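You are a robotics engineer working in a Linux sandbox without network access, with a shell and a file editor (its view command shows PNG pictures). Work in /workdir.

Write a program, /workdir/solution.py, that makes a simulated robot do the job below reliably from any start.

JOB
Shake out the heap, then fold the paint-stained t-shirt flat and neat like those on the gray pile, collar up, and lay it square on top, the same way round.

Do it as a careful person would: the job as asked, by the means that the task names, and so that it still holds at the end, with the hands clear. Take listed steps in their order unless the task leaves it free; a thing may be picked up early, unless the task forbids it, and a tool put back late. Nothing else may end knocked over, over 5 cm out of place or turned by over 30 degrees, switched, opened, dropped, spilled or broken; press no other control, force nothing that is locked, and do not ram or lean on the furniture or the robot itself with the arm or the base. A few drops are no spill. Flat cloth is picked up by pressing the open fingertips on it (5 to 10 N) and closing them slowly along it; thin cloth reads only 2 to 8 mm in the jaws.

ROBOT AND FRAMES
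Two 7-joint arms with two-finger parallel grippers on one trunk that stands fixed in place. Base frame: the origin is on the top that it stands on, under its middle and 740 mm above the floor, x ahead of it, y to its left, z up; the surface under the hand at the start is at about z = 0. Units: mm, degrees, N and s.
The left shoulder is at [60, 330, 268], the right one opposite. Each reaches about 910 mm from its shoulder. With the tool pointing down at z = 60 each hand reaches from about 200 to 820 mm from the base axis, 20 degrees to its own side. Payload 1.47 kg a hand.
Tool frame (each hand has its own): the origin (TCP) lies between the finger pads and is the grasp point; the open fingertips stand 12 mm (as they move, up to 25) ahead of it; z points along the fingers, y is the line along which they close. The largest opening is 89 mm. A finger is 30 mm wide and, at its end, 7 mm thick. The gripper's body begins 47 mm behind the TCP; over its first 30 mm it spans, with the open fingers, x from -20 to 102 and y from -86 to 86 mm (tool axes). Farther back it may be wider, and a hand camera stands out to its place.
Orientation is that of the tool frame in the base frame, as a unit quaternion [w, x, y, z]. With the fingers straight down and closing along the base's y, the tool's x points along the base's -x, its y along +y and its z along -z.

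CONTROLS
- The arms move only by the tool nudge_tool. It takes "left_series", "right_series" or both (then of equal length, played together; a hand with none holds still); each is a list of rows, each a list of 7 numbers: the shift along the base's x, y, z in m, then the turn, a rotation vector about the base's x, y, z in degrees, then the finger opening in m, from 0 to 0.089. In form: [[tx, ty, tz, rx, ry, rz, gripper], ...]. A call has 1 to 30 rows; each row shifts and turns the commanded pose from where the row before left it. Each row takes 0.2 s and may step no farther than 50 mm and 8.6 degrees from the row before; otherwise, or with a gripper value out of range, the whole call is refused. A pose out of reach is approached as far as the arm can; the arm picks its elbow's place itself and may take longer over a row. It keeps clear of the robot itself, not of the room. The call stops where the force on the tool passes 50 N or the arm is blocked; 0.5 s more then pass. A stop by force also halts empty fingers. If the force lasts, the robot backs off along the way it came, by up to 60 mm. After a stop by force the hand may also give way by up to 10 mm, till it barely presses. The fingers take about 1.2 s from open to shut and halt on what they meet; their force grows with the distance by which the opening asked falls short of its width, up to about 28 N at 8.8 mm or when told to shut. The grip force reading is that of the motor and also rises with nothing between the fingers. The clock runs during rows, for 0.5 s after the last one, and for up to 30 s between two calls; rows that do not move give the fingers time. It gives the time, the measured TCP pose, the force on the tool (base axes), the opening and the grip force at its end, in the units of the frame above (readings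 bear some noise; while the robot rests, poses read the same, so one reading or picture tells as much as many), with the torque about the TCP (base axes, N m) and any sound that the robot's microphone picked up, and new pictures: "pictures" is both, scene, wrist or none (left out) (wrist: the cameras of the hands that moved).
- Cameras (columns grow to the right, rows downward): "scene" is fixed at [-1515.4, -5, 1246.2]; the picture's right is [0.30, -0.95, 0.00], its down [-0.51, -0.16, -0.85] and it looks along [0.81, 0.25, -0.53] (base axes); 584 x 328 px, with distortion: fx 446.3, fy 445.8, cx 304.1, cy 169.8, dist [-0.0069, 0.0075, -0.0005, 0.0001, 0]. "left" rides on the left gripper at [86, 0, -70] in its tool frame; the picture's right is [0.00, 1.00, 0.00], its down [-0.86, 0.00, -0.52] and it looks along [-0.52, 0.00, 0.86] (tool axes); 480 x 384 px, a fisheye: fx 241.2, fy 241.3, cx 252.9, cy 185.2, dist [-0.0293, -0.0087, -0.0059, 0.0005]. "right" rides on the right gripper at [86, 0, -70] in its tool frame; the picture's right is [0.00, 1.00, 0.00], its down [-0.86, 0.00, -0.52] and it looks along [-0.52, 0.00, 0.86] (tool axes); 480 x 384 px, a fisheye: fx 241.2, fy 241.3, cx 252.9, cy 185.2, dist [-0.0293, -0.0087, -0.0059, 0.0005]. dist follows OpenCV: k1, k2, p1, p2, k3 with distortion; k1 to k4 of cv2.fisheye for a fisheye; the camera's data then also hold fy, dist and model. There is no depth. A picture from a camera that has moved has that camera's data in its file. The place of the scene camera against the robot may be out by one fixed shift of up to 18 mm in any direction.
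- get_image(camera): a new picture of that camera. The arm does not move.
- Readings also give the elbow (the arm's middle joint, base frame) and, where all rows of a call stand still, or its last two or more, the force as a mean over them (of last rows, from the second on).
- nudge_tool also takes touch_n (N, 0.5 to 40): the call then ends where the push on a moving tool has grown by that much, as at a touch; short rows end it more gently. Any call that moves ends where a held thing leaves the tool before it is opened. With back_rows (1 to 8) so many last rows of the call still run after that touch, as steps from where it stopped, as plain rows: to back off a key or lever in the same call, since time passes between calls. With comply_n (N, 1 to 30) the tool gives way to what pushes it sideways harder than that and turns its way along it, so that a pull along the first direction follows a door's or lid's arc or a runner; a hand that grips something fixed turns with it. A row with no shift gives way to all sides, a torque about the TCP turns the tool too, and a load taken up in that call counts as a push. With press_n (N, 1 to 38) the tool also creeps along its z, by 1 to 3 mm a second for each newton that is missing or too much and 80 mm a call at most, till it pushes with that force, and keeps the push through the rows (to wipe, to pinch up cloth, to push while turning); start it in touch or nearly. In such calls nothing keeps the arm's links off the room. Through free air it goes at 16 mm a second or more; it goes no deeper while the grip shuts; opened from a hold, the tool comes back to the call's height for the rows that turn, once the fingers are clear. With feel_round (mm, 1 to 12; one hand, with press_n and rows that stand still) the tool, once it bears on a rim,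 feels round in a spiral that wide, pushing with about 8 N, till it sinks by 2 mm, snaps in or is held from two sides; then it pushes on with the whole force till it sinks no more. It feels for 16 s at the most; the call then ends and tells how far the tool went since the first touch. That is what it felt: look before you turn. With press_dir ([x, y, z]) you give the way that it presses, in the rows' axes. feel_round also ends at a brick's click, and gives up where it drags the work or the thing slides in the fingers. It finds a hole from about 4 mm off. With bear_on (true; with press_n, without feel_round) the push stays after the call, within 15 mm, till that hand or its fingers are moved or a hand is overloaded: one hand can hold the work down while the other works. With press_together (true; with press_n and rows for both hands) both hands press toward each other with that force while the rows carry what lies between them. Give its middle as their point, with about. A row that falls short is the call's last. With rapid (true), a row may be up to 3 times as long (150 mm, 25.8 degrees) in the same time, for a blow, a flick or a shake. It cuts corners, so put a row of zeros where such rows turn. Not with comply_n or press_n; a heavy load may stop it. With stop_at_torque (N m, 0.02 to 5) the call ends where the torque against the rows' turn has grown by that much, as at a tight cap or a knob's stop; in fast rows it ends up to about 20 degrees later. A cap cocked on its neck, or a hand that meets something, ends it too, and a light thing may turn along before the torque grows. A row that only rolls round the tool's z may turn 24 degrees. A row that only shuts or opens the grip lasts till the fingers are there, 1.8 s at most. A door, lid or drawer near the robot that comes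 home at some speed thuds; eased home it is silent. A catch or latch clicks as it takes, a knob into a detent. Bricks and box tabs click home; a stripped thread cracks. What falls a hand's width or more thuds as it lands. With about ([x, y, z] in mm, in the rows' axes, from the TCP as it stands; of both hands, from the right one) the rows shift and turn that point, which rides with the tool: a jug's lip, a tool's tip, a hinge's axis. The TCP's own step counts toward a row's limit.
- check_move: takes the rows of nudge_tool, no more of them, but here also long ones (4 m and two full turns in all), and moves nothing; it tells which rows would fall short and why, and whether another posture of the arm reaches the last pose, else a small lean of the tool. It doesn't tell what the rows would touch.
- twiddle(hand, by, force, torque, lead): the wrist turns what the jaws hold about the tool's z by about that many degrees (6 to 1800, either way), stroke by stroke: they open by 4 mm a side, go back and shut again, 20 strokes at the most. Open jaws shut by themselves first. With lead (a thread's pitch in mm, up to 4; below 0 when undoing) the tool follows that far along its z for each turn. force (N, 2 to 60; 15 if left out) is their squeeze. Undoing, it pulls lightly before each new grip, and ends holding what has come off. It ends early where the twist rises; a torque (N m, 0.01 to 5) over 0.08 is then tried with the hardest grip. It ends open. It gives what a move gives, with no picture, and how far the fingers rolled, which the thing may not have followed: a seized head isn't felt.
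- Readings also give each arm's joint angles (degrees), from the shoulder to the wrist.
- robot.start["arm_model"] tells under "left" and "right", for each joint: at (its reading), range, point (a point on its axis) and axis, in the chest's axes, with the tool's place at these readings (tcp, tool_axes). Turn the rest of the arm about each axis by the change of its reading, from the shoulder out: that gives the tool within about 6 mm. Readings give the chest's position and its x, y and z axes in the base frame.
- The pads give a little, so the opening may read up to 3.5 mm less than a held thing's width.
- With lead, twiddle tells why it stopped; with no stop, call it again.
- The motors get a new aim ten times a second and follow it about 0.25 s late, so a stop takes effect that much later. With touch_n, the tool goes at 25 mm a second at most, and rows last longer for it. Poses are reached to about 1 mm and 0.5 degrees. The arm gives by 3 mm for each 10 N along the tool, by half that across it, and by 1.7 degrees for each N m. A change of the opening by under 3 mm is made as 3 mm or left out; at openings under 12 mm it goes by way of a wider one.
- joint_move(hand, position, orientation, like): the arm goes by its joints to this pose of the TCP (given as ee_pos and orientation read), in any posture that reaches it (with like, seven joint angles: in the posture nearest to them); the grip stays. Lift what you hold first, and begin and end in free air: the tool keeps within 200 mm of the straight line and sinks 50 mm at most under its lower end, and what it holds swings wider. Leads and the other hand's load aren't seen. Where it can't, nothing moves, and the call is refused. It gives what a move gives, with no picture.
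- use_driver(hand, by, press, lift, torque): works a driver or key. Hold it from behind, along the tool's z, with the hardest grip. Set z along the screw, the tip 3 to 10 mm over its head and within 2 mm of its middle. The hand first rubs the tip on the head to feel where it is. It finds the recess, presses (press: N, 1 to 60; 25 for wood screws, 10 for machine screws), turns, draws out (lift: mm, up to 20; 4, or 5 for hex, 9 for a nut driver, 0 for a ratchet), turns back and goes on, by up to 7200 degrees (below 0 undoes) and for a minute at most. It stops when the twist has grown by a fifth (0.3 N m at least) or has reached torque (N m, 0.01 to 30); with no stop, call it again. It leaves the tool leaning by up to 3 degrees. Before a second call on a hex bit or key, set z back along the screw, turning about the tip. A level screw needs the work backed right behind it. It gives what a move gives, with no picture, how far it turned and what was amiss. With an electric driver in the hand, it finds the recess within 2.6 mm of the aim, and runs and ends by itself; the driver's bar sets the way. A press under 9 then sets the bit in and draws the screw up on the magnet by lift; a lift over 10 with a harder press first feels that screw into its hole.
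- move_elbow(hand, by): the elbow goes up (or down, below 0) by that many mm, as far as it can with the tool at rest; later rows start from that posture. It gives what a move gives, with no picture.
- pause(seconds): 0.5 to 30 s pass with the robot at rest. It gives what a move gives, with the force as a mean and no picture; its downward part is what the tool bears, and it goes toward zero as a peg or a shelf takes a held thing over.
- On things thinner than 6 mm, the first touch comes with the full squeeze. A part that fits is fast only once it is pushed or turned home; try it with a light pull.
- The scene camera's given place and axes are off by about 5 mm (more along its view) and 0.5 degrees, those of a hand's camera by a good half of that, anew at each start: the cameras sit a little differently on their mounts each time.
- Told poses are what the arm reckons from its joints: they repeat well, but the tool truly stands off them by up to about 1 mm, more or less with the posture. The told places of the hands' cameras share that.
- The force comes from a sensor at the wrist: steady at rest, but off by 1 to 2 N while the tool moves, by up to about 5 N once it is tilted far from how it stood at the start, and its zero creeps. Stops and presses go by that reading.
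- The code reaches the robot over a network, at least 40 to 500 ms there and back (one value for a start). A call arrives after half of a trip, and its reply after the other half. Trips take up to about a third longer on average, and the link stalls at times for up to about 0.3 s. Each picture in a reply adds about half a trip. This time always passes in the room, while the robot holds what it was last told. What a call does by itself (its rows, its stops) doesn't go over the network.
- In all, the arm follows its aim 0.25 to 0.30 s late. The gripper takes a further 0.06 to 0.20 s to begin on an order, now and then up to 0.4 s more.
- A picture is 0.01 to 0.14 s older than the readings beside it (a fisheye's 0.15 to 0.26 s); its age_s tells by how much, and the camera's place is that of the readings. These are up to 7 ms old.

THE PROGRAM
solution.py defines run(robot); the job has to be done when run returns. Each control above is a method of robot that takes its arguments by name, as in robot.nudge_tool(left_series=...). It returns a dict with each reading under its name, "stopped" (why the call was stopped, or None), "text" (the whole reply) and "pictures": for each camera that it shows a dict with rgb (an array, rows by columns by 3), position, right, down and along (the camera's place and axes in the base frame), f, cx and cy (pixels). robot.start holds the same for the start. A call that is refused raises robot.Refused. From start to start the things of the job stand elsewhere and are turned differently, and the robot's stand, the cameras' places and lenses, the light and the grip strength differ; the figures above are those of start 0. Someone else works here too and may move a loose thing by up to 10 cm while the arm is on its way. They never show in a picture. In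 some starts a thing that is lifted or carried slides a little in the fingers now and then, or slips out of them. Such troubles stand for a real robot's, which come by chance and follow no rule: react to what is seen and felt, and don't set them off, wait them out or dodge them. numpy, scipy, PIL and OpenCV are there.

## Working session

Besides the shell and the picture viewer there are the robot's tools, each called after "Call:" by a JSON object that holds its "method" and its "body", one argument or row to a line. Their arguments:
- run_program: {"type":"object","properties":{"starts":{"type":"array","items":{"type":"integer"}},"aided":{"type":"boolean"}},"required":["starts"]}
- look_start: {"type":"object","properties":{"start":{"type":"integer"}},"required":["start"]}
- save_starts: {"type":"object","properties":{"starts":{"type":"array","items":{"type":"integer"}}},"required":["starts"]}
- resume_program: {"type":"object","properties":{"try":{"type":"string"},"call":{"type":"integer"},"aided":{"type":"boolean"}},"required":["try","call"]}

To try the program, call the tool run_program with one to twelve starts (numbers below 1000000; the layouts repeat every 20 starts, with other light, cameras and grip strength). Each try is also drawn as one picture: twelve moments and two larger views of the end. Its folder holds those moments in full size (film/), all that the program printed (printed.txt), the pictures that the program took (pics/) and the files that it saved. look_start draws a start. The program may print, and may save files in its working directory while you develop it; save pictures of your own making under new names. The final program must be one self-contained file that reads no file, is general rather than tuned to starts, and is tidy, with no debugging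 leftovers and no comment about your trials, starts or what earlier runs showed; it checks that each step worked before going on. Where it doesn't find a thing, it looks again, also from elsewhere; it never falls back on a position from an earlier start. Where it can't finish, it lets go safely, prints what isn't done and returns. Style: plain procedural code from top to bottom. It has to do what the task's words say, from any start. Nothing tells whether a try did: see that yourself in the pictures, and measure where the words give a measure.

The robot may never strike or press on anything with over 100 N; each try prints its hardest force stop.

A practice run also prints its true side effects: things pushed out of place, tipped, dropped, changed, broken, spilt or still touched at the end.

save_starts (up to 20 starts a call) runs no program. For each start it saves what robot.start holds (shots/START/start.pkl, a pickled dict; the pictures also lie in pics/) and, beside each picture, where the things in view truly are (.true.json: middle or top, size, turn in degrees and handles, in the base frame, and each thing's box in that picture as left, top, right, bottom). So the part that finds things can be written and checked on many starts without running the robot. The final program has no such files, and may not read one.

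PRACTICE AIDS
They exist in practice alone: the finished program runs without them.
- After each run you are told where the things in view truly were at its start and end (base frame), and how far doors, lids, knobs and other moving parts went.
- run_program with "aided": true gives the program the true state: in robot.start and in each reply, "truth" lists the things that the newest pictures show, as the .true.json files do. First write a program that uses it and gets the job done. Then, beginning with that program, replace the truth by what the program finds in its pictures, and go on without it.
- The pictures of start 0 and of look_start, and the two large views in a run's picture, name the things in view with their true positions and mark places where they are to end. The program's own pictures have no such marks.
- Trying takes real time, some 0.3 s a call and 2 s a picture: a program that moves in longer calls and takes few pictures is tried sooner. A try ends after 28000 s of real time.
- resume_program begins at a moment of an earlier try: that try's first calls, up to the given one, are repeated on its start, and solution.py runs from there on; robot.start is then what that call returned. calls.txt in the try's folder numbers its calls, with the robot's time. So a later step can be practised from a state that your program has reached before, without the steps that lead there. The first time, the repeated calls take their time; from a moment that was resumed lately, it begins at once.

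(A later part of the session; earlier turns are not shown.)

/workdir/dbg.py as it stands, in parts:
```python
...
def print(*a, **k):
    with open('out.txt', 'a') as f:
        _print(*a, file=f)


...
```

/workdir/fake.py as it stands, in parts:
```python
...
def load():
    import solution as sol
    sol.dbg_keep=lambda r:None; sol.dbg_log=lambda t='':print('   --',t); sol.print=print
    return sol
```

```bash
cd /workdir && cat see.py fit.py; ls; ls runs | tail -30
```

```text
# ---------------------------------------------------------------- seeing

CELL = 2.0
PILE_TOP = 48.0
FAR, NEAR, LEFT, RIGHT = 700.0, 60.0, 780.0, -520.0
GX, GY = np.meshgrid(np.arange(FAR, NEAR, -CELL), np.arange(LEFT, RIGHT, -CELL), indexing='ij')
TABLE = (GX < 668) & (GY > -484) & (GY < 738) & ~((GX < 250) & (GY > 605))


def cell_of(points):
    points = np.asarray(points, float)
    return np.stack([(LEFT - points[..., 1]) / CELL, (FAR - points[..., 0]) / CELL], -1)


def place_of(cells):
    cells = np.asarray(cells, float)
    return np.stack([FAR - cells[..., 1] * CELL, LEFT - cells[..., 0] * CELL], -1)


def disc(radius):
    size = 2 * int(round(radius / CELL)) + 1
    return cv2.getStructuringElement(cv2.MORPH_ELLIPSE, (size, size))


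def morph(mask, how, radius):
    return cv2.morphologyEx(mask.astype(np.uint8), how, disc(radius)) > 0


def polygon(points):
    mask = np.zeros(GX.shape, np.uint8)
    cv2.fillPoly(mask, [np.round(cell_of(points) * 8).astype(np.int32)], 1, shift=3)
    return mask > 0


def project(pic, points):
    """Pixels of points in a fisheye picture, and their angles from its axis."""
    d = (points - np.array(pic['position'])) @ np.array([pic['right'], pic['down'], pic['along']]).T
    across = np.hypot(d[..., 0], d[..., 1]) + 1e-9
    angle = np.arctan2(across, d[..., 2])
    scale = angle * np.polyval(list(pic['dist'])[::-1] + [1], np.minimum(angle, 1.3) ** 2) / across
    return pic['f'] * scale * d[..., 0] + pic['cx'], pic['fy'] * scale * d[..., 1] + pic['cy'], angle


def robot_pixels(pic, hand):
    """Where the robot itself may show in the picture of that hand's camera."""
    mask = np.zeros(pic['rgb'].shape[:2], np.uint8)
    mask[312:] = 1
    place, turned = measured(hand)
    half = width(hand) / 2
    for side in (-1, 1):
        corners = [(x, side * y, z) for x in (-17, 17) for y, z in ((half - 3, tip(2 * half) + 3), (half + 10, tip(2 * half) + 3), (half - 3, -45), (half + 22, -20), (half + 48, -45))]
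        u, v, _ = project(pic, place + turned.apply(corners))
        cv2.fillConvexPoly(mask, cv2.convexHull(np.c_[u, v].astype(np.int32)), 1)
    mask = cv2.dilate(mask, np.ones((7, 7), np.uint8))
    limbs = [((40, 0, 0), (30, 0, 100), 55), (*MAST, 30)]
    for h in HANDS:
        tcp, turn, points, axes = chain(h, joints(h))
        limbs += [(points[0] * [1, 1, 0], points[0], 72), (points[0], points[3], 95)]
        if h != hand:
            body = tcp - 85 * turn[:, 2] + 30 * turn[:, 0]
            limbs += [(points[3], points[4], 125), (points[4], body, 95), (body, tcp - 15 * turn[:, 2], 45 + width(h) / 2)]
    for a, b, radius in limbs:
        beads = np.linspace(a, b, 12)
        for u, v, angle, distance in zip(*project(pic, beads), np.linalg.norm(beads - pic['position'], axis=1)):
            if angle < 1.5 and distance > radius:
                cv2.circle(mask, (int(u), int(v)), int(pic['f'] * np.arcsin(radius / distance) * 1.1), 1, -1)
    return mask


def top_view(pic, z=0.0):
    """The picture as a map of the level z, and where that map is good."""
    u, v, angle = project(pic, np.dstack([GX, GY, np.full_like(GX, z)]))
    u, v = u.astype(np.float32), v.astype(np.float32)
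    image = cv2.remap(pic['rgb'].astype(np.float32), u, v, cv2.INTER_LINEAR)
    hidden = cv2.remap(pic['robot'], u, v, cv2.INTER_NEAREST, borderValue=1) > 0
    return image, ~hidden & (angle < 0.97) & (v > 2)


def not_wood(image, seen):
    """What lacks the table's brown."""
    tone = np.log(cv2.GaussianBlur(image, (0, 0), 1.0) + 4)
    brown = 0.5 * tone[..., 0] + tone[..., 1] - 1.5 * tone[..., 2]
    values = brown[seen & TABLE]
    wood = np.median(values[values > np.percentile(values, 96) - 0.15])
    return (brown < wood - 0.22) & seen & TABLE


def pieces(mask, least):
    """The connected parts of at least that area (mm2), holes filled, largest first."""
    contours = [c for c in cv2.findContours(mask.astype(np.uint8), cv2.RETR_EXTERNAL, cv2.CHAIN_APPROX_NONE)[0] if cv2.contourArea(c) * CELL ** 2 >= least]
    return [cv2.drawContours(np.zeros(GX.shape, np.uint8), [c], -1, 1, -1) > 0 for c in sorted(contours, key=cv2.contourArea, reverse=True)]


def shot(hand):
    reply = S['robot'].get_image(camera=hand)
    dbg_keep(reply)  #D
    pic = reply['pictures'][hand]
    pic['robot'] = robot_pixels(pic, hand)
    return pic


def points_of(mask):
    return np.c_[GX[mask], GY[mask]]


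def box_corners(box):
    """Corners of a box [x, y, bearing, length, width]."""
    return box[:2] + np.array([[1, 1], [1, -1], [-1, -1], [-1, 1]]) * box[3:] / 2 @ np.array([unit(box[2]), unit(box[2] + 90)])


def find_pile(pic):
    """The box round the pile's top, its bearing pointing away from the robot."""
    view, seen = top_view(pic, PILE_TOP)
    for piece in pieces(morph(not_wood(view, seen), cv2.MORPH_OPEN, 36), 70000):
        corners = cv2.boxPoints(cv2.minAreaRect(points_of(piece).astype(np.float32))).astype(float)
        short, long = sorted([corners[1] - corners[0], corners[2] - corners[1]], key=np.linalg.norm)
        box = np.array([*corners.mean(0), wrap(bearing(long), 180), np.linalg.norm(long), np.linalg.norm(short)])
        if 320 < box[3] < 420 and 250 < box[4] < 330:
            return box
    return None


def pile_shadow(pic, margin=12):
    """The part of the table's map that the pile covers or hides."""
    eye = np.array(pic['position'])
    corners = box_corners(S['pile'])
    spread = np.vstack([corners, eye[:2] + (corners - eye[:2]) * eye[2] / (eye[2] - PILE_TOP)])
    return morph(polygon(cv2.convexHull(spread.astype(np.float32))[:, 0]), cv2.MORPH_DILATE, margin)


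def see_shirt(pics, z=3.0):
    """Maps of the shirt on the table from these pictures: image, cloth, and where the answer is known."""
    image, gray, known = np.zeros(GX.shape + (3,), np.float32), np.zeros(GX.shape, bool), np.zeros(GX.shape, bool)
    slant = np.full(GX.shape, np.inf)
    for pic in pics:
        view, seen = top_view(pic, z)
        x, y, height = pic['position']
        mine, other = np.hypot(GX - x, GY - y) / height, not_wood(view, seen)
        free = seen & TABLE & ~pile_shadow(pic)
        if (other & free).sum() > 500:
            view *= 150 / np.median(view[other & free], 0)
        new = free & (mine < slant)
        image[new | (seen & ~known)], gray[new], slant[new] = view[new | (seen & ~known)], other[new], mine[new]
        known |= new
    spots = S['spots'] & known
    known &= ~spots
    share = cv2.GaussianBlur((gray & known).astype(np.float32), (0, 0), 6) / (cv2.GaussianBlur(known.astype(np.float32), (0, 0), 6) + 1e-6)
    found = pieces(morph(gray & (known | (spots & (share > 0.5))), cv2.MORPH_OPEN, 4), 2500)
    found = [f for f in found if morph(f, cv2.MORPH_ERODE, 14).any()]
    cloth = np.any(found, 0) if found else np.zeros(GX.shape, bool)
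    return dict(image=image, cloth=cloth, known=known)


def look(hands=HANDS, z=3.0):
    return see_shirt([shot(hand) for hand in hands], z)


def ribs(view, zone, least=60):
    """The bearing of the knit's ribs, which run from hem to collar; None where the cloth is too crumpled to show them."""
    inside = morph(view['cloth'] & zone, cv2.MORPH_ERODE, 10).astype(np.float32)
    tone = np.log(view['image'].sum(2) + 12)
    fine = np.clip(tone - cv2.GaussianBlur(tone, (0, 0), 2.5), -0.02, 0.02) * cv2.GaussianBlur(inside, (0, 0), 2)
    power = cv2.GaussianBlur(np.fft.fftshift(np.abs(np.fft.fft2(fine, (768, 768))) ** 2).astype(np.float32), (0, 0), 2)
    across, waves = unit(np.arange(180.0)), 768 * CELL / np.arange(10, 16, 0.2)
    polar = cv2.remap(power, np.float32(384 + np.outer(across[0], waves)), np.float32(384 - np.outer(across[1], waves)), cv2.INTER_LINEAR)
    strength = (polar / (np.median(polar, 0) + 1e-9)).max(1)
    print('   ribs', strength.argmax(), round(float(strength.max())))  #D
    return float(strength.argmax()) if strength.max() > least else None


# ---------------------------------------------------------------- the shirt's pattern

HALF = [(0, 0), (238, 0), (241, 408), (286, 392), (375, 517), (207, 622), (95, 659), (74, 682), (45, 671), (0, 667)]
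OUTLINE = np.array(HALF + [(-u, v) for u, v in HALF[-2:0:-1]], float)


def on_shirt(fit, points):
    """Table places of points (across, from the hem up) of the shirt's pattern; across grows to the right of its axis."""
    points = np.asarray(points, float)
    return fit[:2] + points[..., :1] * unit(fit[2] - 90) + points[..., 1:] * unit(fit[2])


def in_pattern(fit, points):
    return (np.asarray(points, float) - fit[:2]) @ np.array([unit(fit[2] - 90), unit(fit[2])]).T


def gaps_to(outline, points):
    """Distances of points from a closed outline."""
    edges = np.roll(outline, -1, 0) - outline
    offsets = points[:, None] - outline
    share = np.clip((offsets * edges).sum(2) / (edges ** 2).sum(1), 0, 1)
    return np.linalg.norm(offsets - share[..., None] * edges, axis=2).min(1)


def rim_of(view, zone):
    """Points of the cloth's rim that are well inside the zone."""
    cells = np.vstack([c[:, 0] for c in cv2.findContours(view['cloth'].astype(np.uint8), cv2.RETR_EXTERNAL, cv2.CHAIN_APPROX_NONE)[0]])
    return place_of(cells[morph(zone, cv2.MORPH_ERODE, 4)[cells[:, 1], cells[:, 0]]])


def fit_shirt(view, zone, angles=range(0, 360, 4)):
    """Where the flat pattern matches the cloth in the zone: [x, y of the hem's middle, axis], and the area amiss."""
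    zone = zone & view['known']
    votes = cv2.resize(((2.0 * view['cloth'] - 1) * zone).astype(np.float32), None, fx=0.25, fy=0.25, interpolation=cv2.INTER_AREA)
    votes, best = np.pad(votes, 80), (-np.inf,)
    for angle in angles:
        shape = on_shirt(np.array([0, 0, angle]), OUTLINE - [0, 330])
        stamp = cv2.fillPoly(np.zeros((105, 105), np.uint8), [np.round((52 - shape[:, ::-1] / (4 * CELL)) * 8).astype(np.int32)], 1, shift=3)
        _, score, _, corner = cv2.minMaxLoc(cv2.matchTemplate(votes, stamp.astype(np.float32), cv2.TM_CCORR))
        best = max(best, (score, angle, corner))
    fit = np.r_[place_of((np.array(best[2]) - 28) * 4 + 1.5) - 330 * unit(best[1]), best[1]]
    rim = rim_of(view, zone)[::3]
    if len(rim) > 10:
        fit = least_squares(lambda f: gaps_to(OUTLINE, in_pattern(f, rim)), fit, loss='cauchy', f_scale=5, x_scale=[1, 1, 0.2], max_nfev=25).x
    pattern = polygon(on_shirt(fit, OUTLINE))
    amiss = zone & ((view['cloth'] & ~morph(pattern, cv2.MORPH_DILATE, 14)) | (~view['cloth'] & morph(pattern, cv2.MORPH_ERODE, 14)))
    return fit, amiss.sum() * CELL ** 2


def stains(view):
    """The area of paint on the cloth's upper side."""
    inside = morph(view['cloth'], cv2.MORPH_ERODE, 16)
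    tone = np.log(cv2.GaussianBlur(view['image'], (0, 0), 1.0) + 4)
    hue = tone - tone.mean(2, keepdims=True)
    return (morph(inside & (np.linalg.norm(hue - np.median(hue[inside], 0), axis=2) > 0.13), cv2.MORPH_OPEN, 2)).sum() * CELL ** 2


a1.py
act.py
arm.py
b.sh
dbg.py
dry.py
dry2.py
e.py
e007.py
e010.py
f1.py
f2.py
f3.py
f4.py
f5.py
fake.py
fall.sh
fit.py
ikm.py
jl.py
job.py
kin.py
lib.py
lib0.py
mkstate.py
mm.py
mont.py
off.py
old
pics
pv.py
pv2.py
r1.py
r2.py
r3.py
rd.py
rp.py
runs
sc.py
see.py
shots
show.py
sm.py
solution.py
start0
state.py
t1.py
t10.py
t11.py
t12.py
t13.py
t14.py
t15.py
t2.py
t3.py
t4.py
t5.py
t6.py
t7.py
t8.py
t9.py
tmp
v
vis.py
023_start22
023_start23
023_start27
023_start28
023_start29
023_start30
023_start31
023_start32
023_start33
023_start39
024_start40
024_start42
024_start44
024_start46
024_start50
024_start53
024_start56
024_start59
025_start62
025_start64
025_start65
025_start66
025_start67
025_start70
025_start73
025_start74
025_start75
025_start76
025_start77
025_start78
```

```bash
cd /workdir && cat sm.py rd.py; python - <<'E'
import json
for l in open('runs/025_start74/log.jsonl'):
    r=json.loads(l)
    if 195<=r['call']<=228:
        print(r['call'], round(r['t'],1), r.get('stopped'), [round(x) for x in r['right_ee_pos']], [round(x) for x in r['right_joint angles']], [round(x) for x in r['right_elbow']], [round(x) for x in r['pose']['right']])
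E
```

```text
import sys,re,numpy as np
for d in sys.argv[1:]:
    print('=====',d); out=[]; gap=None; tr=None
    for l in open(d+'/out.txt'):
        l=l.rstrip()
        if l.startswith('gap'): gap=l.split(); continue
        m=re.search(r't=([\d.]+)',l)
        if 'truth' in l: tr=l; continue
        if gap: out.append('G%s(%s)'%(gap[1],gap[3])); gap=None
        if 'shut' in l:
            w=re.findall(r'\[(-?\d+), (-?\d+), (-?\d+)\] w=([\d.]+)',l); out.append('p#%s@%d:'%(re.search(r'#(\d+)',l)[1],float(m[1]))+'/'.join('lr'[i]+x[3] for i,x in enumerate(w) if int(x[2])<70))
        elif 'drawn' in l: out.append('D'+l.split()[1][:-2])
        elif 'ribs' in l: out.append('rb%s/%s'%tuple(l.split()[1:3]))
        elif 'turn ' in l: out.append('T'+l.split()[1][0])
        elif 'held fit' in l: out.append('HELD'+re.sub(r'\s+',' ',l[11:]))
        elif 'flat fit' in l: out.append('\n  FLAT'+re.sub(r'\s+',' ',l[11:].split('layout')[0]))
        elif 'strip' in l: out.append('\n  STRIP'+re.sub(r'\s+',' ',l[8:]).replace('.0',''))
        elif 'failed' in l or 'square' in l or 'Not done' in l: out.append('\n !!'+l[:110]+'\n')
        elif 'over' in l or 'half' in l or 'short' in l or 'REFUSED' in l or 'hem top' in l: out.append(l.strip())
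        elif 'TIGHT' in l: out.append('TIGHT')
    print(' '.join(out)[:3800])
"""Per two-hand round: what each hand truly held."""
import sys,json,re,numpy as np
N=['H1','H2','S1','S2','N']
for d in sys.argv[1:]:
    print('=====',d); log=[json.loads(l) for l in open(d+'/log.jsonl')]; txt=open(d+'/out.txt').read().split('\n')
    ev=[]; c=0
    for l in txt:
        m=re.search(r'#(\d+)',l)
        if m: c=int(m[1])
        if 'ribs' in l: ev.append((c,'rb%s/%s'%tuple(l.split()[1:3])))
        if ' turn ' in l: ev.append((c,'T'+''.join(l.split()[1:]).replace("'",'')))
        if 'held fit' in l: ev.append((c,'HELD'+' '.join(l.split()[-2:])))
        if 'failed' in l: ev.append((c,'FAIL '+l[15:45]))
        if l.startswith('folded'): ev.append((c,'FOLDED'))
    for k,e in enumerate(log):
        p=e['pose']
        if e['shots']==['scene'] and abs(p['left'][2]-680)<15 and abs(p['right'][2]-680)<15 and p['right'][3]<60:
            t=[x for x in e.get('truth',[]) if 'paint' in x['name']]; last=log[k-1]
            if not t: 
                print(e['call'],'no truth, gap',round(p['left'][1]-p['right'][1]),' '.join(x for cc,x in ev if e['call']-2<=cc<=e['call']+7)); continue
            P=np.array(t[0]['own_corners']+[t[0]['neck']]); s=''
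            for h in ('left','right'):
                D=np.linalg.norm(P-p[h][:3],axis=1)
                s+=' %s(%.1f) %-20s'%(h[0],last[h+'_gripper_width'],','.join('%s:%d'%(N[i],D[i]) for i in np.argsort(D)[:3] if D[i]<130 or D[i]==D.min()))
            low=np.argsort(P[:,2])[:2]
            print('#%d'%e['call'],'gap %d'%(p['left'][1]-p['right'][1]),s,'low',' '.join('%s(y%d,d%d)'%(N[i],P[i,1]-p['right'][1],680-P[i,2]) for i in low),'|',' '.join(x for cc,x in ev if e['call']-2<=cc<=e['call']+7))Traceback (most recent call last):
  File "<stdin>", line 5, in <module>
KeyError: 't'
```

```bash
cd /workdir && python - <<'E'
import json
for l in open('runs/025_start74/log.jsonl'):
    r=json.loads(l)
    if 185<=r['call']<=228 and 't' in r:
        print(r['call'], round(r['t'],1), r.get('stopped'), [round(x) for x in r['right_ee_pos']], [round(x) for x in r['right_joint angles']], [round(x) for x in r['right_elbow']], [round(x) for x in r['pose']['right']][3:])
E
grep -n "TIGHT\|swivel\|failed" runs/025_start74/out.txt | head -40; tail -20 runs/025_start74/printed.txt
```

```text
187 382.5 None [329, -370, 174] [-19, -41, 10, 161, 9, 57, -51] [-80, -271, 524] [35, 2, 0, 0]
190 384.2 None [329, -370, 225] [-19, -44, 9, 154, 7, 67, -50] [-93, -268, 516] [35, 2, 0, 0]
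191 388.7 None [378, -101, 124] [-28, -22, 65, 147, 33, 40, 11] [6, -247, 549] [0, 5, 5, 0]
192 391.6 None [428, -270, 492] [-30, -27, 26, 98, 12, 94, -3] [-7, -265, 551] [0, 12, 0, 89]
193 394.0 None [397, -100, 502] [-30, -25, 47, 88, 15, 97, 19] [2, -252, 549] [0, 12, 0, 89]
196 396.6 None [398, -140, 502] [-29, -27, 40, 92, 15, 97, 13] [-11, -253, 547] [0, 12, 0, 89]
199 399.0 None [492, -350, 629] [-30, -24, 16, 89, 16, 75, -12] [3, -280, 556] [0, 40, 0, 89]
201 404.6 None [492, -350, 629] [-30, -24, 16, 89, 16, 75, -12] [2, -280, 556] [0, 40, 0, 89]
202 406.2 None [492, -350, 629] [-30, -24, 16, 89, 16, 75, -12] [2, -280, 556] [0, 40, 0, 89]
203 409.7 None [492, -350, 629] [-30, -24, 16, 89, 16, 75, -12] [2, -280, 556] [0, 40, 0, 89]
204 413.2 None [492, -350, 629] [-30, -24, 16, 89, 16, 75, -12] [2, -280, 556] [0, 40, 0, 89]
205 416.8 None [492, -350, 629] [-30, -24, 16, 89, 16, 75, -12] [2, -280, 556] [0, 40, 0, 89]
206 421.5 None [428, -159, 492] [-30, -24, 40, 92, 13, 94, 12] [5, -260, 552] [0, 12, 0, 89]
208 426.2 None [452, 146, 29] [15, 55, 48, 88, -46, 58, 26] [300, -225, 409] [51, 0, 0, 16]
209 432.1 None [452, 147, 30] [15, 55, 48, 88, -46, 58, 25] [301, -226, 409] [51, 0, 0, 0]
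210 435.6 None [409, 132, 819] [-59, 9, 120, 75, -44, 21, 45] [110, -325, 561] [35, 62, 68, 0]
211 438.4 None [409, 132, 819] [-62, 9, 123, 75, -42, 20, 44] [106, -323, 562] [35, 62, 68, 0]
212 440.8 None [408, 132, 819] [-12, 43, 126, 72, -105, 55, 56] [242, -325, 504] [35, 62, 68, 0]
213 443.1 stopped in row 3 (right hand): the arm was blocked (upper arm on something outside); the commanded pose is now the measured one [414, 21, 697] [-27, 56, 146, 89, -88, 86, 48] [270, -403, 466] [35, 42, 45, 0]
215 444.4 None [414, 21, 697] [-27, 56, 146, 89, -88, 86, 48] [270, -403, 467] [35, 44, 47, 0]
216 445.8 None [414, 21, 697] [0, 69, 160, 90, -117, 111, 43] [317, -310, 417] [35, 44, 47, 0]
217 450.2 stopped in row 15 (right hand): the arm was blocked (upper arm on something outside); the commanded pose is now the measured one [374, -97, 292] [-20, 102, 143, 121, -78, 137, 98] [349, -400, 250] [0, 5, 5, 0]
218 451.2 None [374, -97, 293] [-20, 102, 143, 121, -78, 137, 98] [349, -400, 250] [1, 5, 5, 0]
219 452.5 None [374, -97, 292] [-6, 110, 154, 121, -85, 151, 101] [353, -337, 214] [1, 5, 5, 0]
220 456.1 stopped in row 11 (right hand): the arm was blocked (upper arm on something outside); the commanded pose is now the measured one [375, -96, 285] [-20, 103, 142, 122, -78, 137, 98] [348, -399, 244] [0, 5, 5, 0]
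221 457.0 None [375, -96, 285] [-20, 103, 142, 122, -78, 137, 98] [348, -400, 244] [1, 5, 5, 0]
222 458.3 None [375, -96, 285] [-7, 111, 153, 121, -86, 151, 101] [352, -339, 209] [1, 5, 5, 0]
223 462.1 stopped in row 12 (right hand): the arm was blocked (upper arm on something outside); the commanded pose is now the measured one [375, -96, 284] [-20, 103, 142, 122, -79, 137, 98] [348, -400, 244] [0, 5, 5, 0]
224 463.8 None [397, -100, 502] [-13, 63, 146, 80, -77, 144, 83] [301, -354, 441] [0, 12, 0, 89]
227 466.4 None [397, -140, 502] [-17, 65, 150, 84, -75, 146, 83] [303, -379, 432] [0, 12, 0, 89]
6:   swivel right -7 [ 7. 29.] joint j1 -1 err 1.0
70:   swivel right 5 [-1. 23.] joint j1 -5 err 1.0
84:A step failed: the shirt does not lie flat
124:A step failed: no cloth within reach of the left hand
130:   TIGHT right [-137.  -76.] [425. 150. 820.  35.  62.  68.   0.] [ 430. -410.  310.   40.    0.  -10.    0.]
131:   TIGHT right [-33. -12.] [425. 150. 820.  35.  62.  68.   0.] [435. -97. 533.  35.  21.  22.   0.]
132:   swivel right 30 [ 3. 32.] joint j1 -9 err 4.0
135:A step failed: stopped in row 3 (right hand): the arm was blocked (upper arm on something outside); the commanded pose is now the measured one
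137:   swivel right 15 [-91.  21.] elbow j1 2 err 2.0
140:   swivel right 7 [-13.  27.] elbow j1 -6 err 0.0
143:   swivel right 7 [-12.  27.] elbow j1 -6 err 0.0
148:   TIGHT right [-43.  -1.] [ 400. -140.  490.    0.   12.    0.   89.] [ 500. -350.  620.    0.   40.    0.   89.]
149:   swivel right 5 [ 3. 23.] elbow j1 -8 err 2.0
152:A step failed: stopped in row 2 (right hand): the arm was blocked (upper arm on something outside); the commanded pose is now the measured one
153:   swivel right 3 [-20.  12.] elbow j1 -16 err 4.0
156:   swivel right 3 [-10.  12.] elbow j1 -15 err 4.0
159:   swivel right 2 [ 1. 13.] elbow j1 -15 err 1.0
163:   TIGHT right [-38.  -1.] [ 400. -140.  490.    0.   12.    0.   89.] [ 500. -350.  620.    0.   40.    0.   89.]
166:A step failed: stopped in row 2 (right hand): the arm was blocked (upper arm on something outside); the commanded pose is now the measured one
167:   swivel right 3 [-14.  10.] elbow j1 -16 err 4.0
170:   swivel right 2 [-9. 12.] elbow j1 -17 err 4.0
173:   swivel right 2 [-1. 11.] elbow j1 -15 err 4.0
177:   TIGHT right [-36.   0.] [ 400. -140.  490.    0.   12.    0.   89.] [ 500. -350.  620.    0.   40.    0.   89.]
180:A step failed: stopped in row 2 (right hand): the arm was blocked (upper arm on something outside); the commanded pose is now the measured one
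181:   swivel right 3 [-18.  12.] elbow j1 -17 err 4.0
184:   swivel right 2 [-7. 13.] elbow j1 -16 err 4.0
187:   swivel right 2 [-1. 12.] elbow j1 -15 err 4.0
191:   TIGHT right [-37.  -0.] [ 400. -140.  490.    0.   12.    0.   89.] [ 500. -350.  620.    0.   40.    0.   89.]
194:A step failed: stopped in row 2 (right hand): the arm was blocked (upper arm on something outside); the commanded pose is now the measured one
195:   TIGHT right [-14.   9.] [ 441. -221.  543.    1.   22.    1.   89.] [ 430. -270.  480.    0.   12.    0.   89.]
196:   swivel right 3 [-14.   9.] elbow j1 -16 err 5.0
199:   swivel right 2 [-10.  12.] elbow j1 -17 err 4.0
202:   swivel right 3 [-20.  11.] elbow j1 -17 err 4.0
206:   TIGHT right [-35.  -1.] [ 400. -140.  490.    0.   12.    0.   89.] [ 500. -350.  620.    0.   40.    0.   89.]
209:A step failed: stopped in row 2 (right hand): the arm was blocked (upper arm on something outside); the commanded pose is now the measured one
210:   swivel right 3 [-14.  12.] elbow j1 -16 err 4.0
213:   swivel right 4 [-25.  13.] elbow j1 -16 err 3.0
216:   swivel right 2 [ 2. 12.] elbow j1 -15 err 2.0
220:   TIGHT right [-39.   0.] [ 400. -140.  490.    0.   12.    0.   89.] [ 500. -350.  620.    0.   40.    0.   89.]
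223:A step failed: stopped in row 2 (right hand): the arm was blocked (upper arm on something outside); the commanded pose is now the measured one
30, 480] w=60.1 ff=0 F=[0.2, -0.3, 0.3] | r [430, -270, 480] w=59.5 ff=0 F=[-0.7, -0.1, -0.2]
['stops so far: 32', 'stopped in row 5 (right hand): the arm was blocked (upper arm on something outside); the commanded pose is now the measured one']
Not done: the shirt is not folded neatly on the pile.
```

```bash
cd /workdir && python - <<'E'
import json,glob,numpy as np
# distribution of joints/elbow when right hand hangs
for d in sorted(glob.glob('runs/02[345]_*')):
    out=[]
    mn={'left':1e9,'right':1e9}
    for l in open(d+'/log.jsonl'):
        r=json.loads(l)
        if 't' not in r or 'right_elbow' not in r: continue
        for h in mn: mn[h]=min(mn[h],r[h+'_elbow'][0])
        p=r['pose']['right']
        if abs(p[2]-820)<5 and abs(p[1]-150)<5:
            s=str([round(x) for x in r['right_joint angles'][:3]])+str([round(x) for x in r['right_elbow']])
            if not out or out[-1][:12]!=s[:12]: out.append(s)
    print(d,{k:round(v) for k,v in mn.items()},out[::2][:4])
E
python -c "
import pickle
s=pickle.load(open('shots/0/start.pkl','rb'))
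import numpy as np
np.set_printoptions(suppress=True,precision=2)
for k,v in s['arm_model']['right'].items(): print(k,np.array(v))
"
```

```text
runs/023_start20 {'left': -157, 'right': -141} []
runs/023_start21 {'left': -169, 'right': -154} []
runs/023_start22 {'left': -170, 'right': -165} []
runs/023_start23 {'left': -207, 'right': -140} []
runs/023_start27 {'left': -166, 'right': -141} []
runs/023_start28 {'left': -195, 'right': -161} []
runs/023_start29 {'left': -166, 'right': -141} []
runs/023_start30 {'left': -196, 'right': -161} []
runs/023_start31 {'left': -177, 'right': -139} []
runs/023_start32 {'left': -170, 'right': -165} []
runs/023_start33 {'left': -170, 'right': -163} []
runs/023_start39 {'left': -168, 'right': -165} []
runs/024_start40 {'left': -41, 'right': -5} ['[6, -7, 42][60, -294, 564]', '[5, -7, 43][60, -294, 563]']
runs/024_start42 {'left': -156, 'right': -141} ['[18, -6, 32][66, -299, 564]']
runs/024_start44 {'left': -144, 'right': -141} ['[21, -6, 30][66, -300, 564]']
runs/024_start46 {'left': -134, 'right': -143} ['[15, -6, 35][63, -298, 564]']
runs/024_start50 {'left': -161, 'right': -139} ['[3, -7, 45][59, -293, 563]']
runs/024_start53 {'left': -33, 'right': -5} ['[4, -7, 44][61, -293, 563]', '[7, -7, 42][60, -295, 564]']
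runs/024_start56 {'left': -37, 'right': -4} ['[12, -6, 38][62, -297, 564]']
runs/024_start59 {'left': -171, 'right': -142} ['[15, -6, 35][63, -298, 564]']
runs/025_start62 {'left': -161, 'right': -171} ['[10, -6, 39][62, -296, 564]', '[3, -7, 45][58, -293, 563]', '[-15, -10, 60][50, -280, 561]']
runs/025_start64 {'left': -162, 'right': -150} ['[7, -7, 42][59, -295, 564]']
runs/025_start65 {'left': -192, 'right': -157} ['[22, -5, 29][67, -300, 564]', '[1, -8, 47][57, -292, 563]', '[4, -7, 45][59, -293, 563]']
runs/025_start66 {'left': -169, 'right': -143} ['[9, -7, 40][61, -296, 564]', '[10, -6, 40][62, -296, 564]', '[-14, -11, 58][44, -280, 561]']
runs/025_start67 {'left': -171, 'right': -142} ['[9, -7, 40][60, -296, 564]', '[6, -7, 42][60, -294, 564]', '[15, -6, 34][65, -298, 564]', '[-2, -8, 49][55, -290, 563]']
runs/025_start70 {'left': -171, 'right': -155} ['[10, -7, 39][61, -296, 564]', '[1, -7, 47][59, -292, 563]']
runs/025_start73 {'left': -215, 'right': -171} ['[7, -7, 42][59, -295, 564]', '[16, -6, 34][64, -298, 564]', '[2, -7, 46][57, -292, 563]', '[-19, -12, 62][41, -274, 560]']
runs/025_start74 {'left': -168, 'right': -157} ['[18, -6, 31][65, -299, 564]', '[0, -8, 48][56, -291, 563]', '[-59, 9, 120][110, -325, 561]', '[-12, 43, 126][242, -325, 504]']
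runs/025_start75 {'left': -161, 'right': -156} ['[18, -6, 32][64, -300, 564]', '[1, -8, 47][56, -291, 563]']
runs/025_start76 {'left': -162, 'right': -160} ['[10, -6, 39][64, -296, 564]', '[-7, -9, 54][52, -286, 562]', '[8, -6, 41][63, -295, 564]', '[-12, -10, 58][49, -282, 562]']
runs/025_start77 {'left': -161, 'right': -158} ['[8, -7, 41][59, -295, 564]', '[9, -7, 40][61, -296, 564]', '[10, -6, 40][63, -296, 564]']
runs/025_start78 {'left': -194, 'right': -143} ['[12, -6, 38][62, -297, 564]', '[-24, -15, 65][31, -264, 557]']
at [  36.55   -9.48    3.38  108.62    0.56   80.82 -140.22]
range [[-175.  175.]
 [-116.  118.]
 [-175.  175.]
 [  -3.  181.]
 [-175.  175.]
 [ -95.  178.]
 [-175.  175.]]
point [[  60.  -330.     0. ]
 [  60.  -330.     0. ]
 [  21.2 -358.7  289. ]
 [  60.9 -325.5  297.7]
 [ 329.7 -100.6  319.7]
 [ 329.7 -100.6  319.7]
 [ 388.1  -51.9  222.7]]
axis [[ 0.    0.    1.  ]
 [-0.6   0.8   0.  ]
 [-0.13 -0.1   0.99]
 [-0.64  0.77 -0.01]
 [ 0.76  0.63 -0.16]
 [-0.64  0.77  0.  ]
 [ 0.    0.   -1.  ]]
slides [False False False False False False False]
tcp [388.2 -51.9  72.9]
tool_axes [[-1. -0. -0.]
 [-0.  1.  0.]
 [ 0.  0. -1.]]
```

```bash
cd /workdir && python - <<'E'
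import json,glob,numpy as np
for d in sorted(glob.glob('runs/025_*')):
    out={'left':[],'right':[]}
    for l in open(d+'/log.jsonl'):
        r=json.loads(l)
        if 't' not in r or 'right_elbow' not in r: continue
        for h,sy in (('left',330),('right',-330)):
            p=r['pose'][h]
            if 470<p[2]<500 and p[6]>80:
                b=np.degrees(np.arctan2(p[1]-sy,p[0]-60))*(-1 if h=='left' else 1)
                q=r[h+'_joint angles']
                s='%d/%d'%(q[0],b)
                if not out[h] or out[h][-1]!=s: out[h].append(s)
    print(d); print('  L',' '.join(out['left'])[:330]); print('  R',' '.join(out['right'])[:330])
E
```

```text
runs/025_start62
  L 22/0 23/13 27/34 8/-22 21/32 36/41 56/28 70/28 63/0 65/13 69/34 48/-22 62/32 83/41 91/41 105/28 101/28 97/28 83/0 84/13 92/34 62/-22 81/32 99/41 128/41
  R 22/34 20/29 1/29 1/24 -1/9 -2/9 2/34 1/29 1/24 -1/29 -6/9 -18/9 -17/9 -13/34 -13/29 -13/24 -15/29 15/29 14/29
runs/025_start64
  L 23/0 24/13 30/34 10/-22 12/-22 22/32 25/41 41/28 43/28 69/28 60/-15 71/28 81/-15
  R 20/34 19/29 0/29 0/24 -1/9 -11/9 -4/9 0/28
runs/025_start65
  L 31/0 32/13 35/34 18/-22 30/32 38/41 54/28 58/28 106/28 105/28 98/-22 104/28 120/-22 120/28 123/0 125/13 122/34 112/-22 119/32 93/41 125/28 129/0 130/13 127/34 116/-22 124/32 117/-22
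  R 16/34 15/29 13/24 -1/9 -13/9 -34/9 -5/9 4/9 1/28 -5/4 -6/9 -1/34 -2/29 -2/24 2/29 -24/9 -22/34 -21/29 -22/24 -13/24
runs/025_start66
  L -5/0 -3/13 0/34 -25/-22 -13/32 5/41 -8/4 -4/28 -8/0 -8/13 -5/34 -43/-22 -36/32 -14/41 10/41 28/41 48/41 45/28 42/0 42/13 45/34 22/-22 34/32 54/41
  R 23/34 21/29 0/29 0/24 -2/9 3/34 2/29 0/24 -19/9 -18/34 -18/29 -17/24 -11/29
runs/025_start67
  L 6/0 8/13 11/34 -7/-22 5/32 18/41 30/41 31/28 27/0 28/13 31/34 6/-22 18/32 6/-22 18/32 32/41 16/4 24/28 19/0 21/13 24/34 -1/-22 11/32 -1/-22 10/32 29/41
  R 19/34 17/29 1/29 1/24 2/29 -31/29 16/29 -5/9 0/34 -1/29 0/24 5/24 -7/9 -3/34 -6/29 -4/24 2/24 -13/29 -3/29
runs/025_start70
  L 24/0 25/13 28/34 12/-22 25/32 34/41 46/28 53/28 64/28 6/28 -3/-29 5/28 8/-29 22/28 15/0 16/13 20/34 -6/-22 5/32 27/41 38/41 51/28 46/28
  R 20/34 19/29 0/29 0/24 0/9 -10/9 -22/9 -6/9 -21/9 0/9 -1/28 0/28 -7/4 -7/9 -2/34 -3/29 -4/24 -1/29 -27/9 -44/9 -6/9
runs/025_start73
  L 41/0 42/13 44/34 29/-22 30/-22 41/32 30/-22 41/32 59/41 50/4 52/28 48/0 49/13 53/34 34/-22 46/32 66/41 92/41 97/41 135/28 138/0 139/13 136/34 118/-22 125/32 92/41 72/41
  R 30/34 29/29 1/29 1/24 6/24 -9/9 -5/34 -6/29 -7/24 -26/29 -1/29 -23/9 -21/34 -20/29 -21/24
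runs/025_start74
  L 6/0 8/13 11/34 -8/-22 4/32 27/41 39/28 35/28 43/28 67/28 65/28 66/28 59/0 62/13 65/34 40/-22 54/32 78/41 110/41 147/41 140/4 144/28 139/0 140/13 137/34 118/-22 118/4 118/5 118/4 123/0 124/13 123/24 123/22 123/28 124/28 126/28 120/0 122/13 121/24 121/22 122/28 118/0 120/13 119/24 119/22 120/28 121/28 115/0 118/13 118/24 118/22 11
  R 13/34 12/29 11/24 -1/9 -12/9 -31/9 2/9 -19/9 -16/34 -16/29 -16/24 -30/9 -30/34 -28/29 -29/24 -12/34 -17/29 -9/29 -20/9 -18/9 -17/9 -6/34 -13/29 -20/9 -19/9 -7/34 -12/29 -20/9 -19/9 -18/9 -7/34 -12/29 -20/9 -22/9 -19/9 -7/34 -11/29 -23/9 -18/9 -9/34 -14/29 -20/9 -19/9 -18/9 -9/34 -14/29 -21/9 -19/9 -18/9
runs/025_start75
  L 30/0 31/13 34/34 20/-22 32/32 44/41 64/41 86/41 74/28 65/0 68/13 73/34 50/-22 66/32 76/41 90/28 85/28 92/28 98/28 77/-23 98/28 94/-24
  R 14/34 13/29 11/24 -2/29 -35/9 -35/34 -33/29 -32/24 -24/29 4/29 -18/9 -30/9 -4/9 -22/9 -5/9 2/9 -1/28
runs/025_start76
  L 13/0 15/13 18/34 17/34 0/-22 11/32 34/41 49/41 37/4 41/28 36/0 39/13 42/34 18/-22 30/32 17/-22 30/32 43/41 57/41 66/41 52/28 48/0 49/13 53/34 34/-22 45/32 67/41
  R 21/34 20/29 0/29 1/24 -11/9 -7/34 -7/29 -7/24 -3/24 -19/29 3/29 -21/9 -18/34 -17/29 -17/24
runs/025_start77
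  L 37/0 38/13 40/34 28/-22 39/32 65/41 53/4 58/28 53/0 55/13 57/34 38/-22 49/32 68/41 86/28 79/28 85/28 91/28 73/-27 91/28 89/-27 111/28 93/0 98/13 111/34 28/34 0/-22 11/32 26/41
  R 30/34 28/29 1/29 1/24 -3/9 1/34 0/29 0/24 -1/9 -16/9 -24/9 -5/9 -24/9 -6/9 1/9 0/28 -6/4 -5/9 0/34 -1/29 -1/24 4/29
runs/025_start78
  L -4/0 -2/13 1/34 0/34 -2/28 -6/0 -4/13 -1/34 -4/34 -27/-22 -15/32 -24/41 -25/28 -77/28 -63/28 -7/28 -22/28 -24/0 -24/13 -26/34 -50/-22 -43/32 -56/41 17/41 41/41 40/28 37/0 38/13 41/34
  R 23/34 22/29 0/29 -2/9 2/34 1/29 1/24 -3/9 -9/9 -3/9 -2/9 -24/9 -23/34 -22/29 -23/24 -26/29 3/29 -29/9 -29/34 -28/29
```

```bash
cd /workdir && cat pv2.py; python pv2.py runs/025_start64 runs/025_start65 runs/025_start70 runs/025_start75 runs/025_start77
```

```text
"""python pv2.py RUN... : every stacking outcome in the pile's own frame, with the true box."""
import sys, glob, json, os, numpy as np, cv2, vis, solution as sol
def rect(f, box, z):
    p=vis.load(f); A,B=np.meshgrid(np.arange(230,-230,-.9),np.arange(190,-190,-.9),indexing='ij')
    P=box[:2]+A[...,None]*sol.unit(box[2])+B[...,None]*sol.unit(box[2]+90)
    u,v,_=sol.project(p,np.dstack([P,np.full_like(A,z)]))
    im=cv2.remap(p['rgb'],u.astype(np.float32),v.astype(np.float32),cv2.INTER_CUBIC).astype(np.float32)
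    g=np.median(im[200:340,150:280].reshape(-1,3),0); im=np.clip((im/g-1)*260+165,0,255).astype(np.uint8)
    for m,c in ((0,(255,255,0)),(25,(255,0,0))):
        cv2.rectangle(im,(int((190-143-m)/.9),int((230-186-m)/.9)),(int((190+143+m)/.9),int((230+186+m)/.9)),c,1)
    return im
ims=[]
for d in sys.argv[1:]:
    st=int(d.split('start')[-1].split('_')[0])
    T=json.load(open('shots/%d/pics/000_scene.true.json'%(st%20)))['things']; t=max((t for t in T if 'folded' in t['name']),key=lambda t:t['centre'][2])
    box=np.array([*t['centre'][:2],t['yaw']-90])
    log=[json.loads(l) for l in open(d+'/log.jsonl')]
    files=sorted(f for f in glob.glob(d+'/pics/*.png') if not os.path.basename(f).startswith('000_') and 'scene' not in f)
    ent=[e for e in log if e['call']>0 and e['shots'] and e['shots']!=['scene']]
    if len(files)>len(ent)+1: files=files[len(files)-len(ent):]
    fm={e['call']:(f,e) for f,e in zip(files,ent)}
    for g in sorted(glob.glob(d+'/d*_end.png')):
        c=int(os.path.basename(g)[1:4]); f,e=fm[c]
        im=rect(f,box,60); cv2.putText(im,d.split('/')[-1]+' #%d'%c,(4,16),0,0.55,(255,255,0),1); ims.append(im)
        for x in e.get('truth',[]):
            if 'paint' in x['name']: print(st,c,{k:v for k,v in x.items() if k not in('box','name')},'| pile',t['centre'],t['yaw'],t.get('size'))
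n=3
while len(ims)%n: ims.append(ims[0]*0)
for k in range(0,len(ims),6):
    vis.save('v/m%s.png'%(k//6 or ''),np.vstack([np.hstack(ims[i:i+n]) for i in range(k,min(k+6,len(ims)),n)]))
64 97 {'centre': [450.0, 422.0, 65.0], 'corners': [[262.0, 324.0, 61.0], [591.0, 288.0, 78.0], [608.0, 533.0, 69.0], [308.0, 584.0, 36.0]], 'top_z': 94.0, 'own_corners': [[336.0, 395.0, 50.0], [309.0, 492.0, 62.0], [353.0, 397.0, 80.0], [377.0, 410.0, 74.0]], 'lies_open': 0.26, 'neck': [274.0, 451.0, 50.0]} | pile [444.0, 421.0, 38.0] 87.0 [286.0, 372.0, 20.0]
65 110 {'centre': [423.0, 458.0, 63.0], 'corners': [[238.0, 563.0, 68.0], [264.0, 326.0, 57.0], [597.0, 356.0, 80.0], [569.0, 597.0, 76.0]], 'top_z': 88.0, 'own_corners': [[302.0, 366.0, 54.0], [278.0, 564.0, 50.0], [308.0, 431.0, 58.0], [346.0, 428.0, 61.0]], 'lies_open': 0.27, 'neck': [241.0, 446.0, 49.0]} | pile [425.0, 461.0, 38.0] 94.0 [286.0, 372.0, 20.0]
70 114 {'centre': [420.0, 519.0, 63.0], 'corners': [[232.0, 612.0, 42.0], [307.0, 342.0, 68.0], [607.0, 444.0, 76.0], [540.0, 682.0, 70.0]], 'top_z': 91.0, 'own_corners': [[306.0, 400.0, 52.0], [304.0, 564.0, 67.0], [281.0, 500.0, 50.0], [349.0, 468.0, 62.0]], 'lies_open': 0.29, 'neck': [258.0, 446.0, 50.0]} | pile [429.0, 507.0, 38.0] 106.0 [286.0, 372.0, 20.0]
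75 221 {'centre': [436.0, 477.0, 66.0], 'corners': [[254.0, 579.0, 69.0], [282.0, 353.0, 58.0], [604.0, 374.0, 77.0], [563.0, 624.0, 63.0]], 'top_z': 97.0, 'own_corners': [[339.0, 421.0, 57.0], [325.0, 521.0, 52.0], [338.0, 420.0, 73.0], [382.0, 469.0, 56.0]], 'lies_open': 0.25, 'neck': [262.0, 464.0, 50.0]} | pile [437.0, 470.0, 38.0] 102.0 [286.0, 372.0, 20.0]
77 151 {'centre': [431.0, 496.0, 64.0], 'corners': [[248.0, 382.0, 63.0], [574.0, 353.0, 75.0], [608.0, 595.0, 60.0], [316.0, 670.0, 53.0]], 'top_z': 90.0, 'own_corners': [[297.0, 421.0, 61.0], [337.0, 597.0, 61.0], [319.0, 529.0, 62.0], [331.0, 526.0, 63.0]], 'lies_open': 0.29, 'neck': [254.0, 521.0, 46.0]} | pile [441.0, 502.0, 38.0] 79.0 [286.0, 372.0, 20.0]
```

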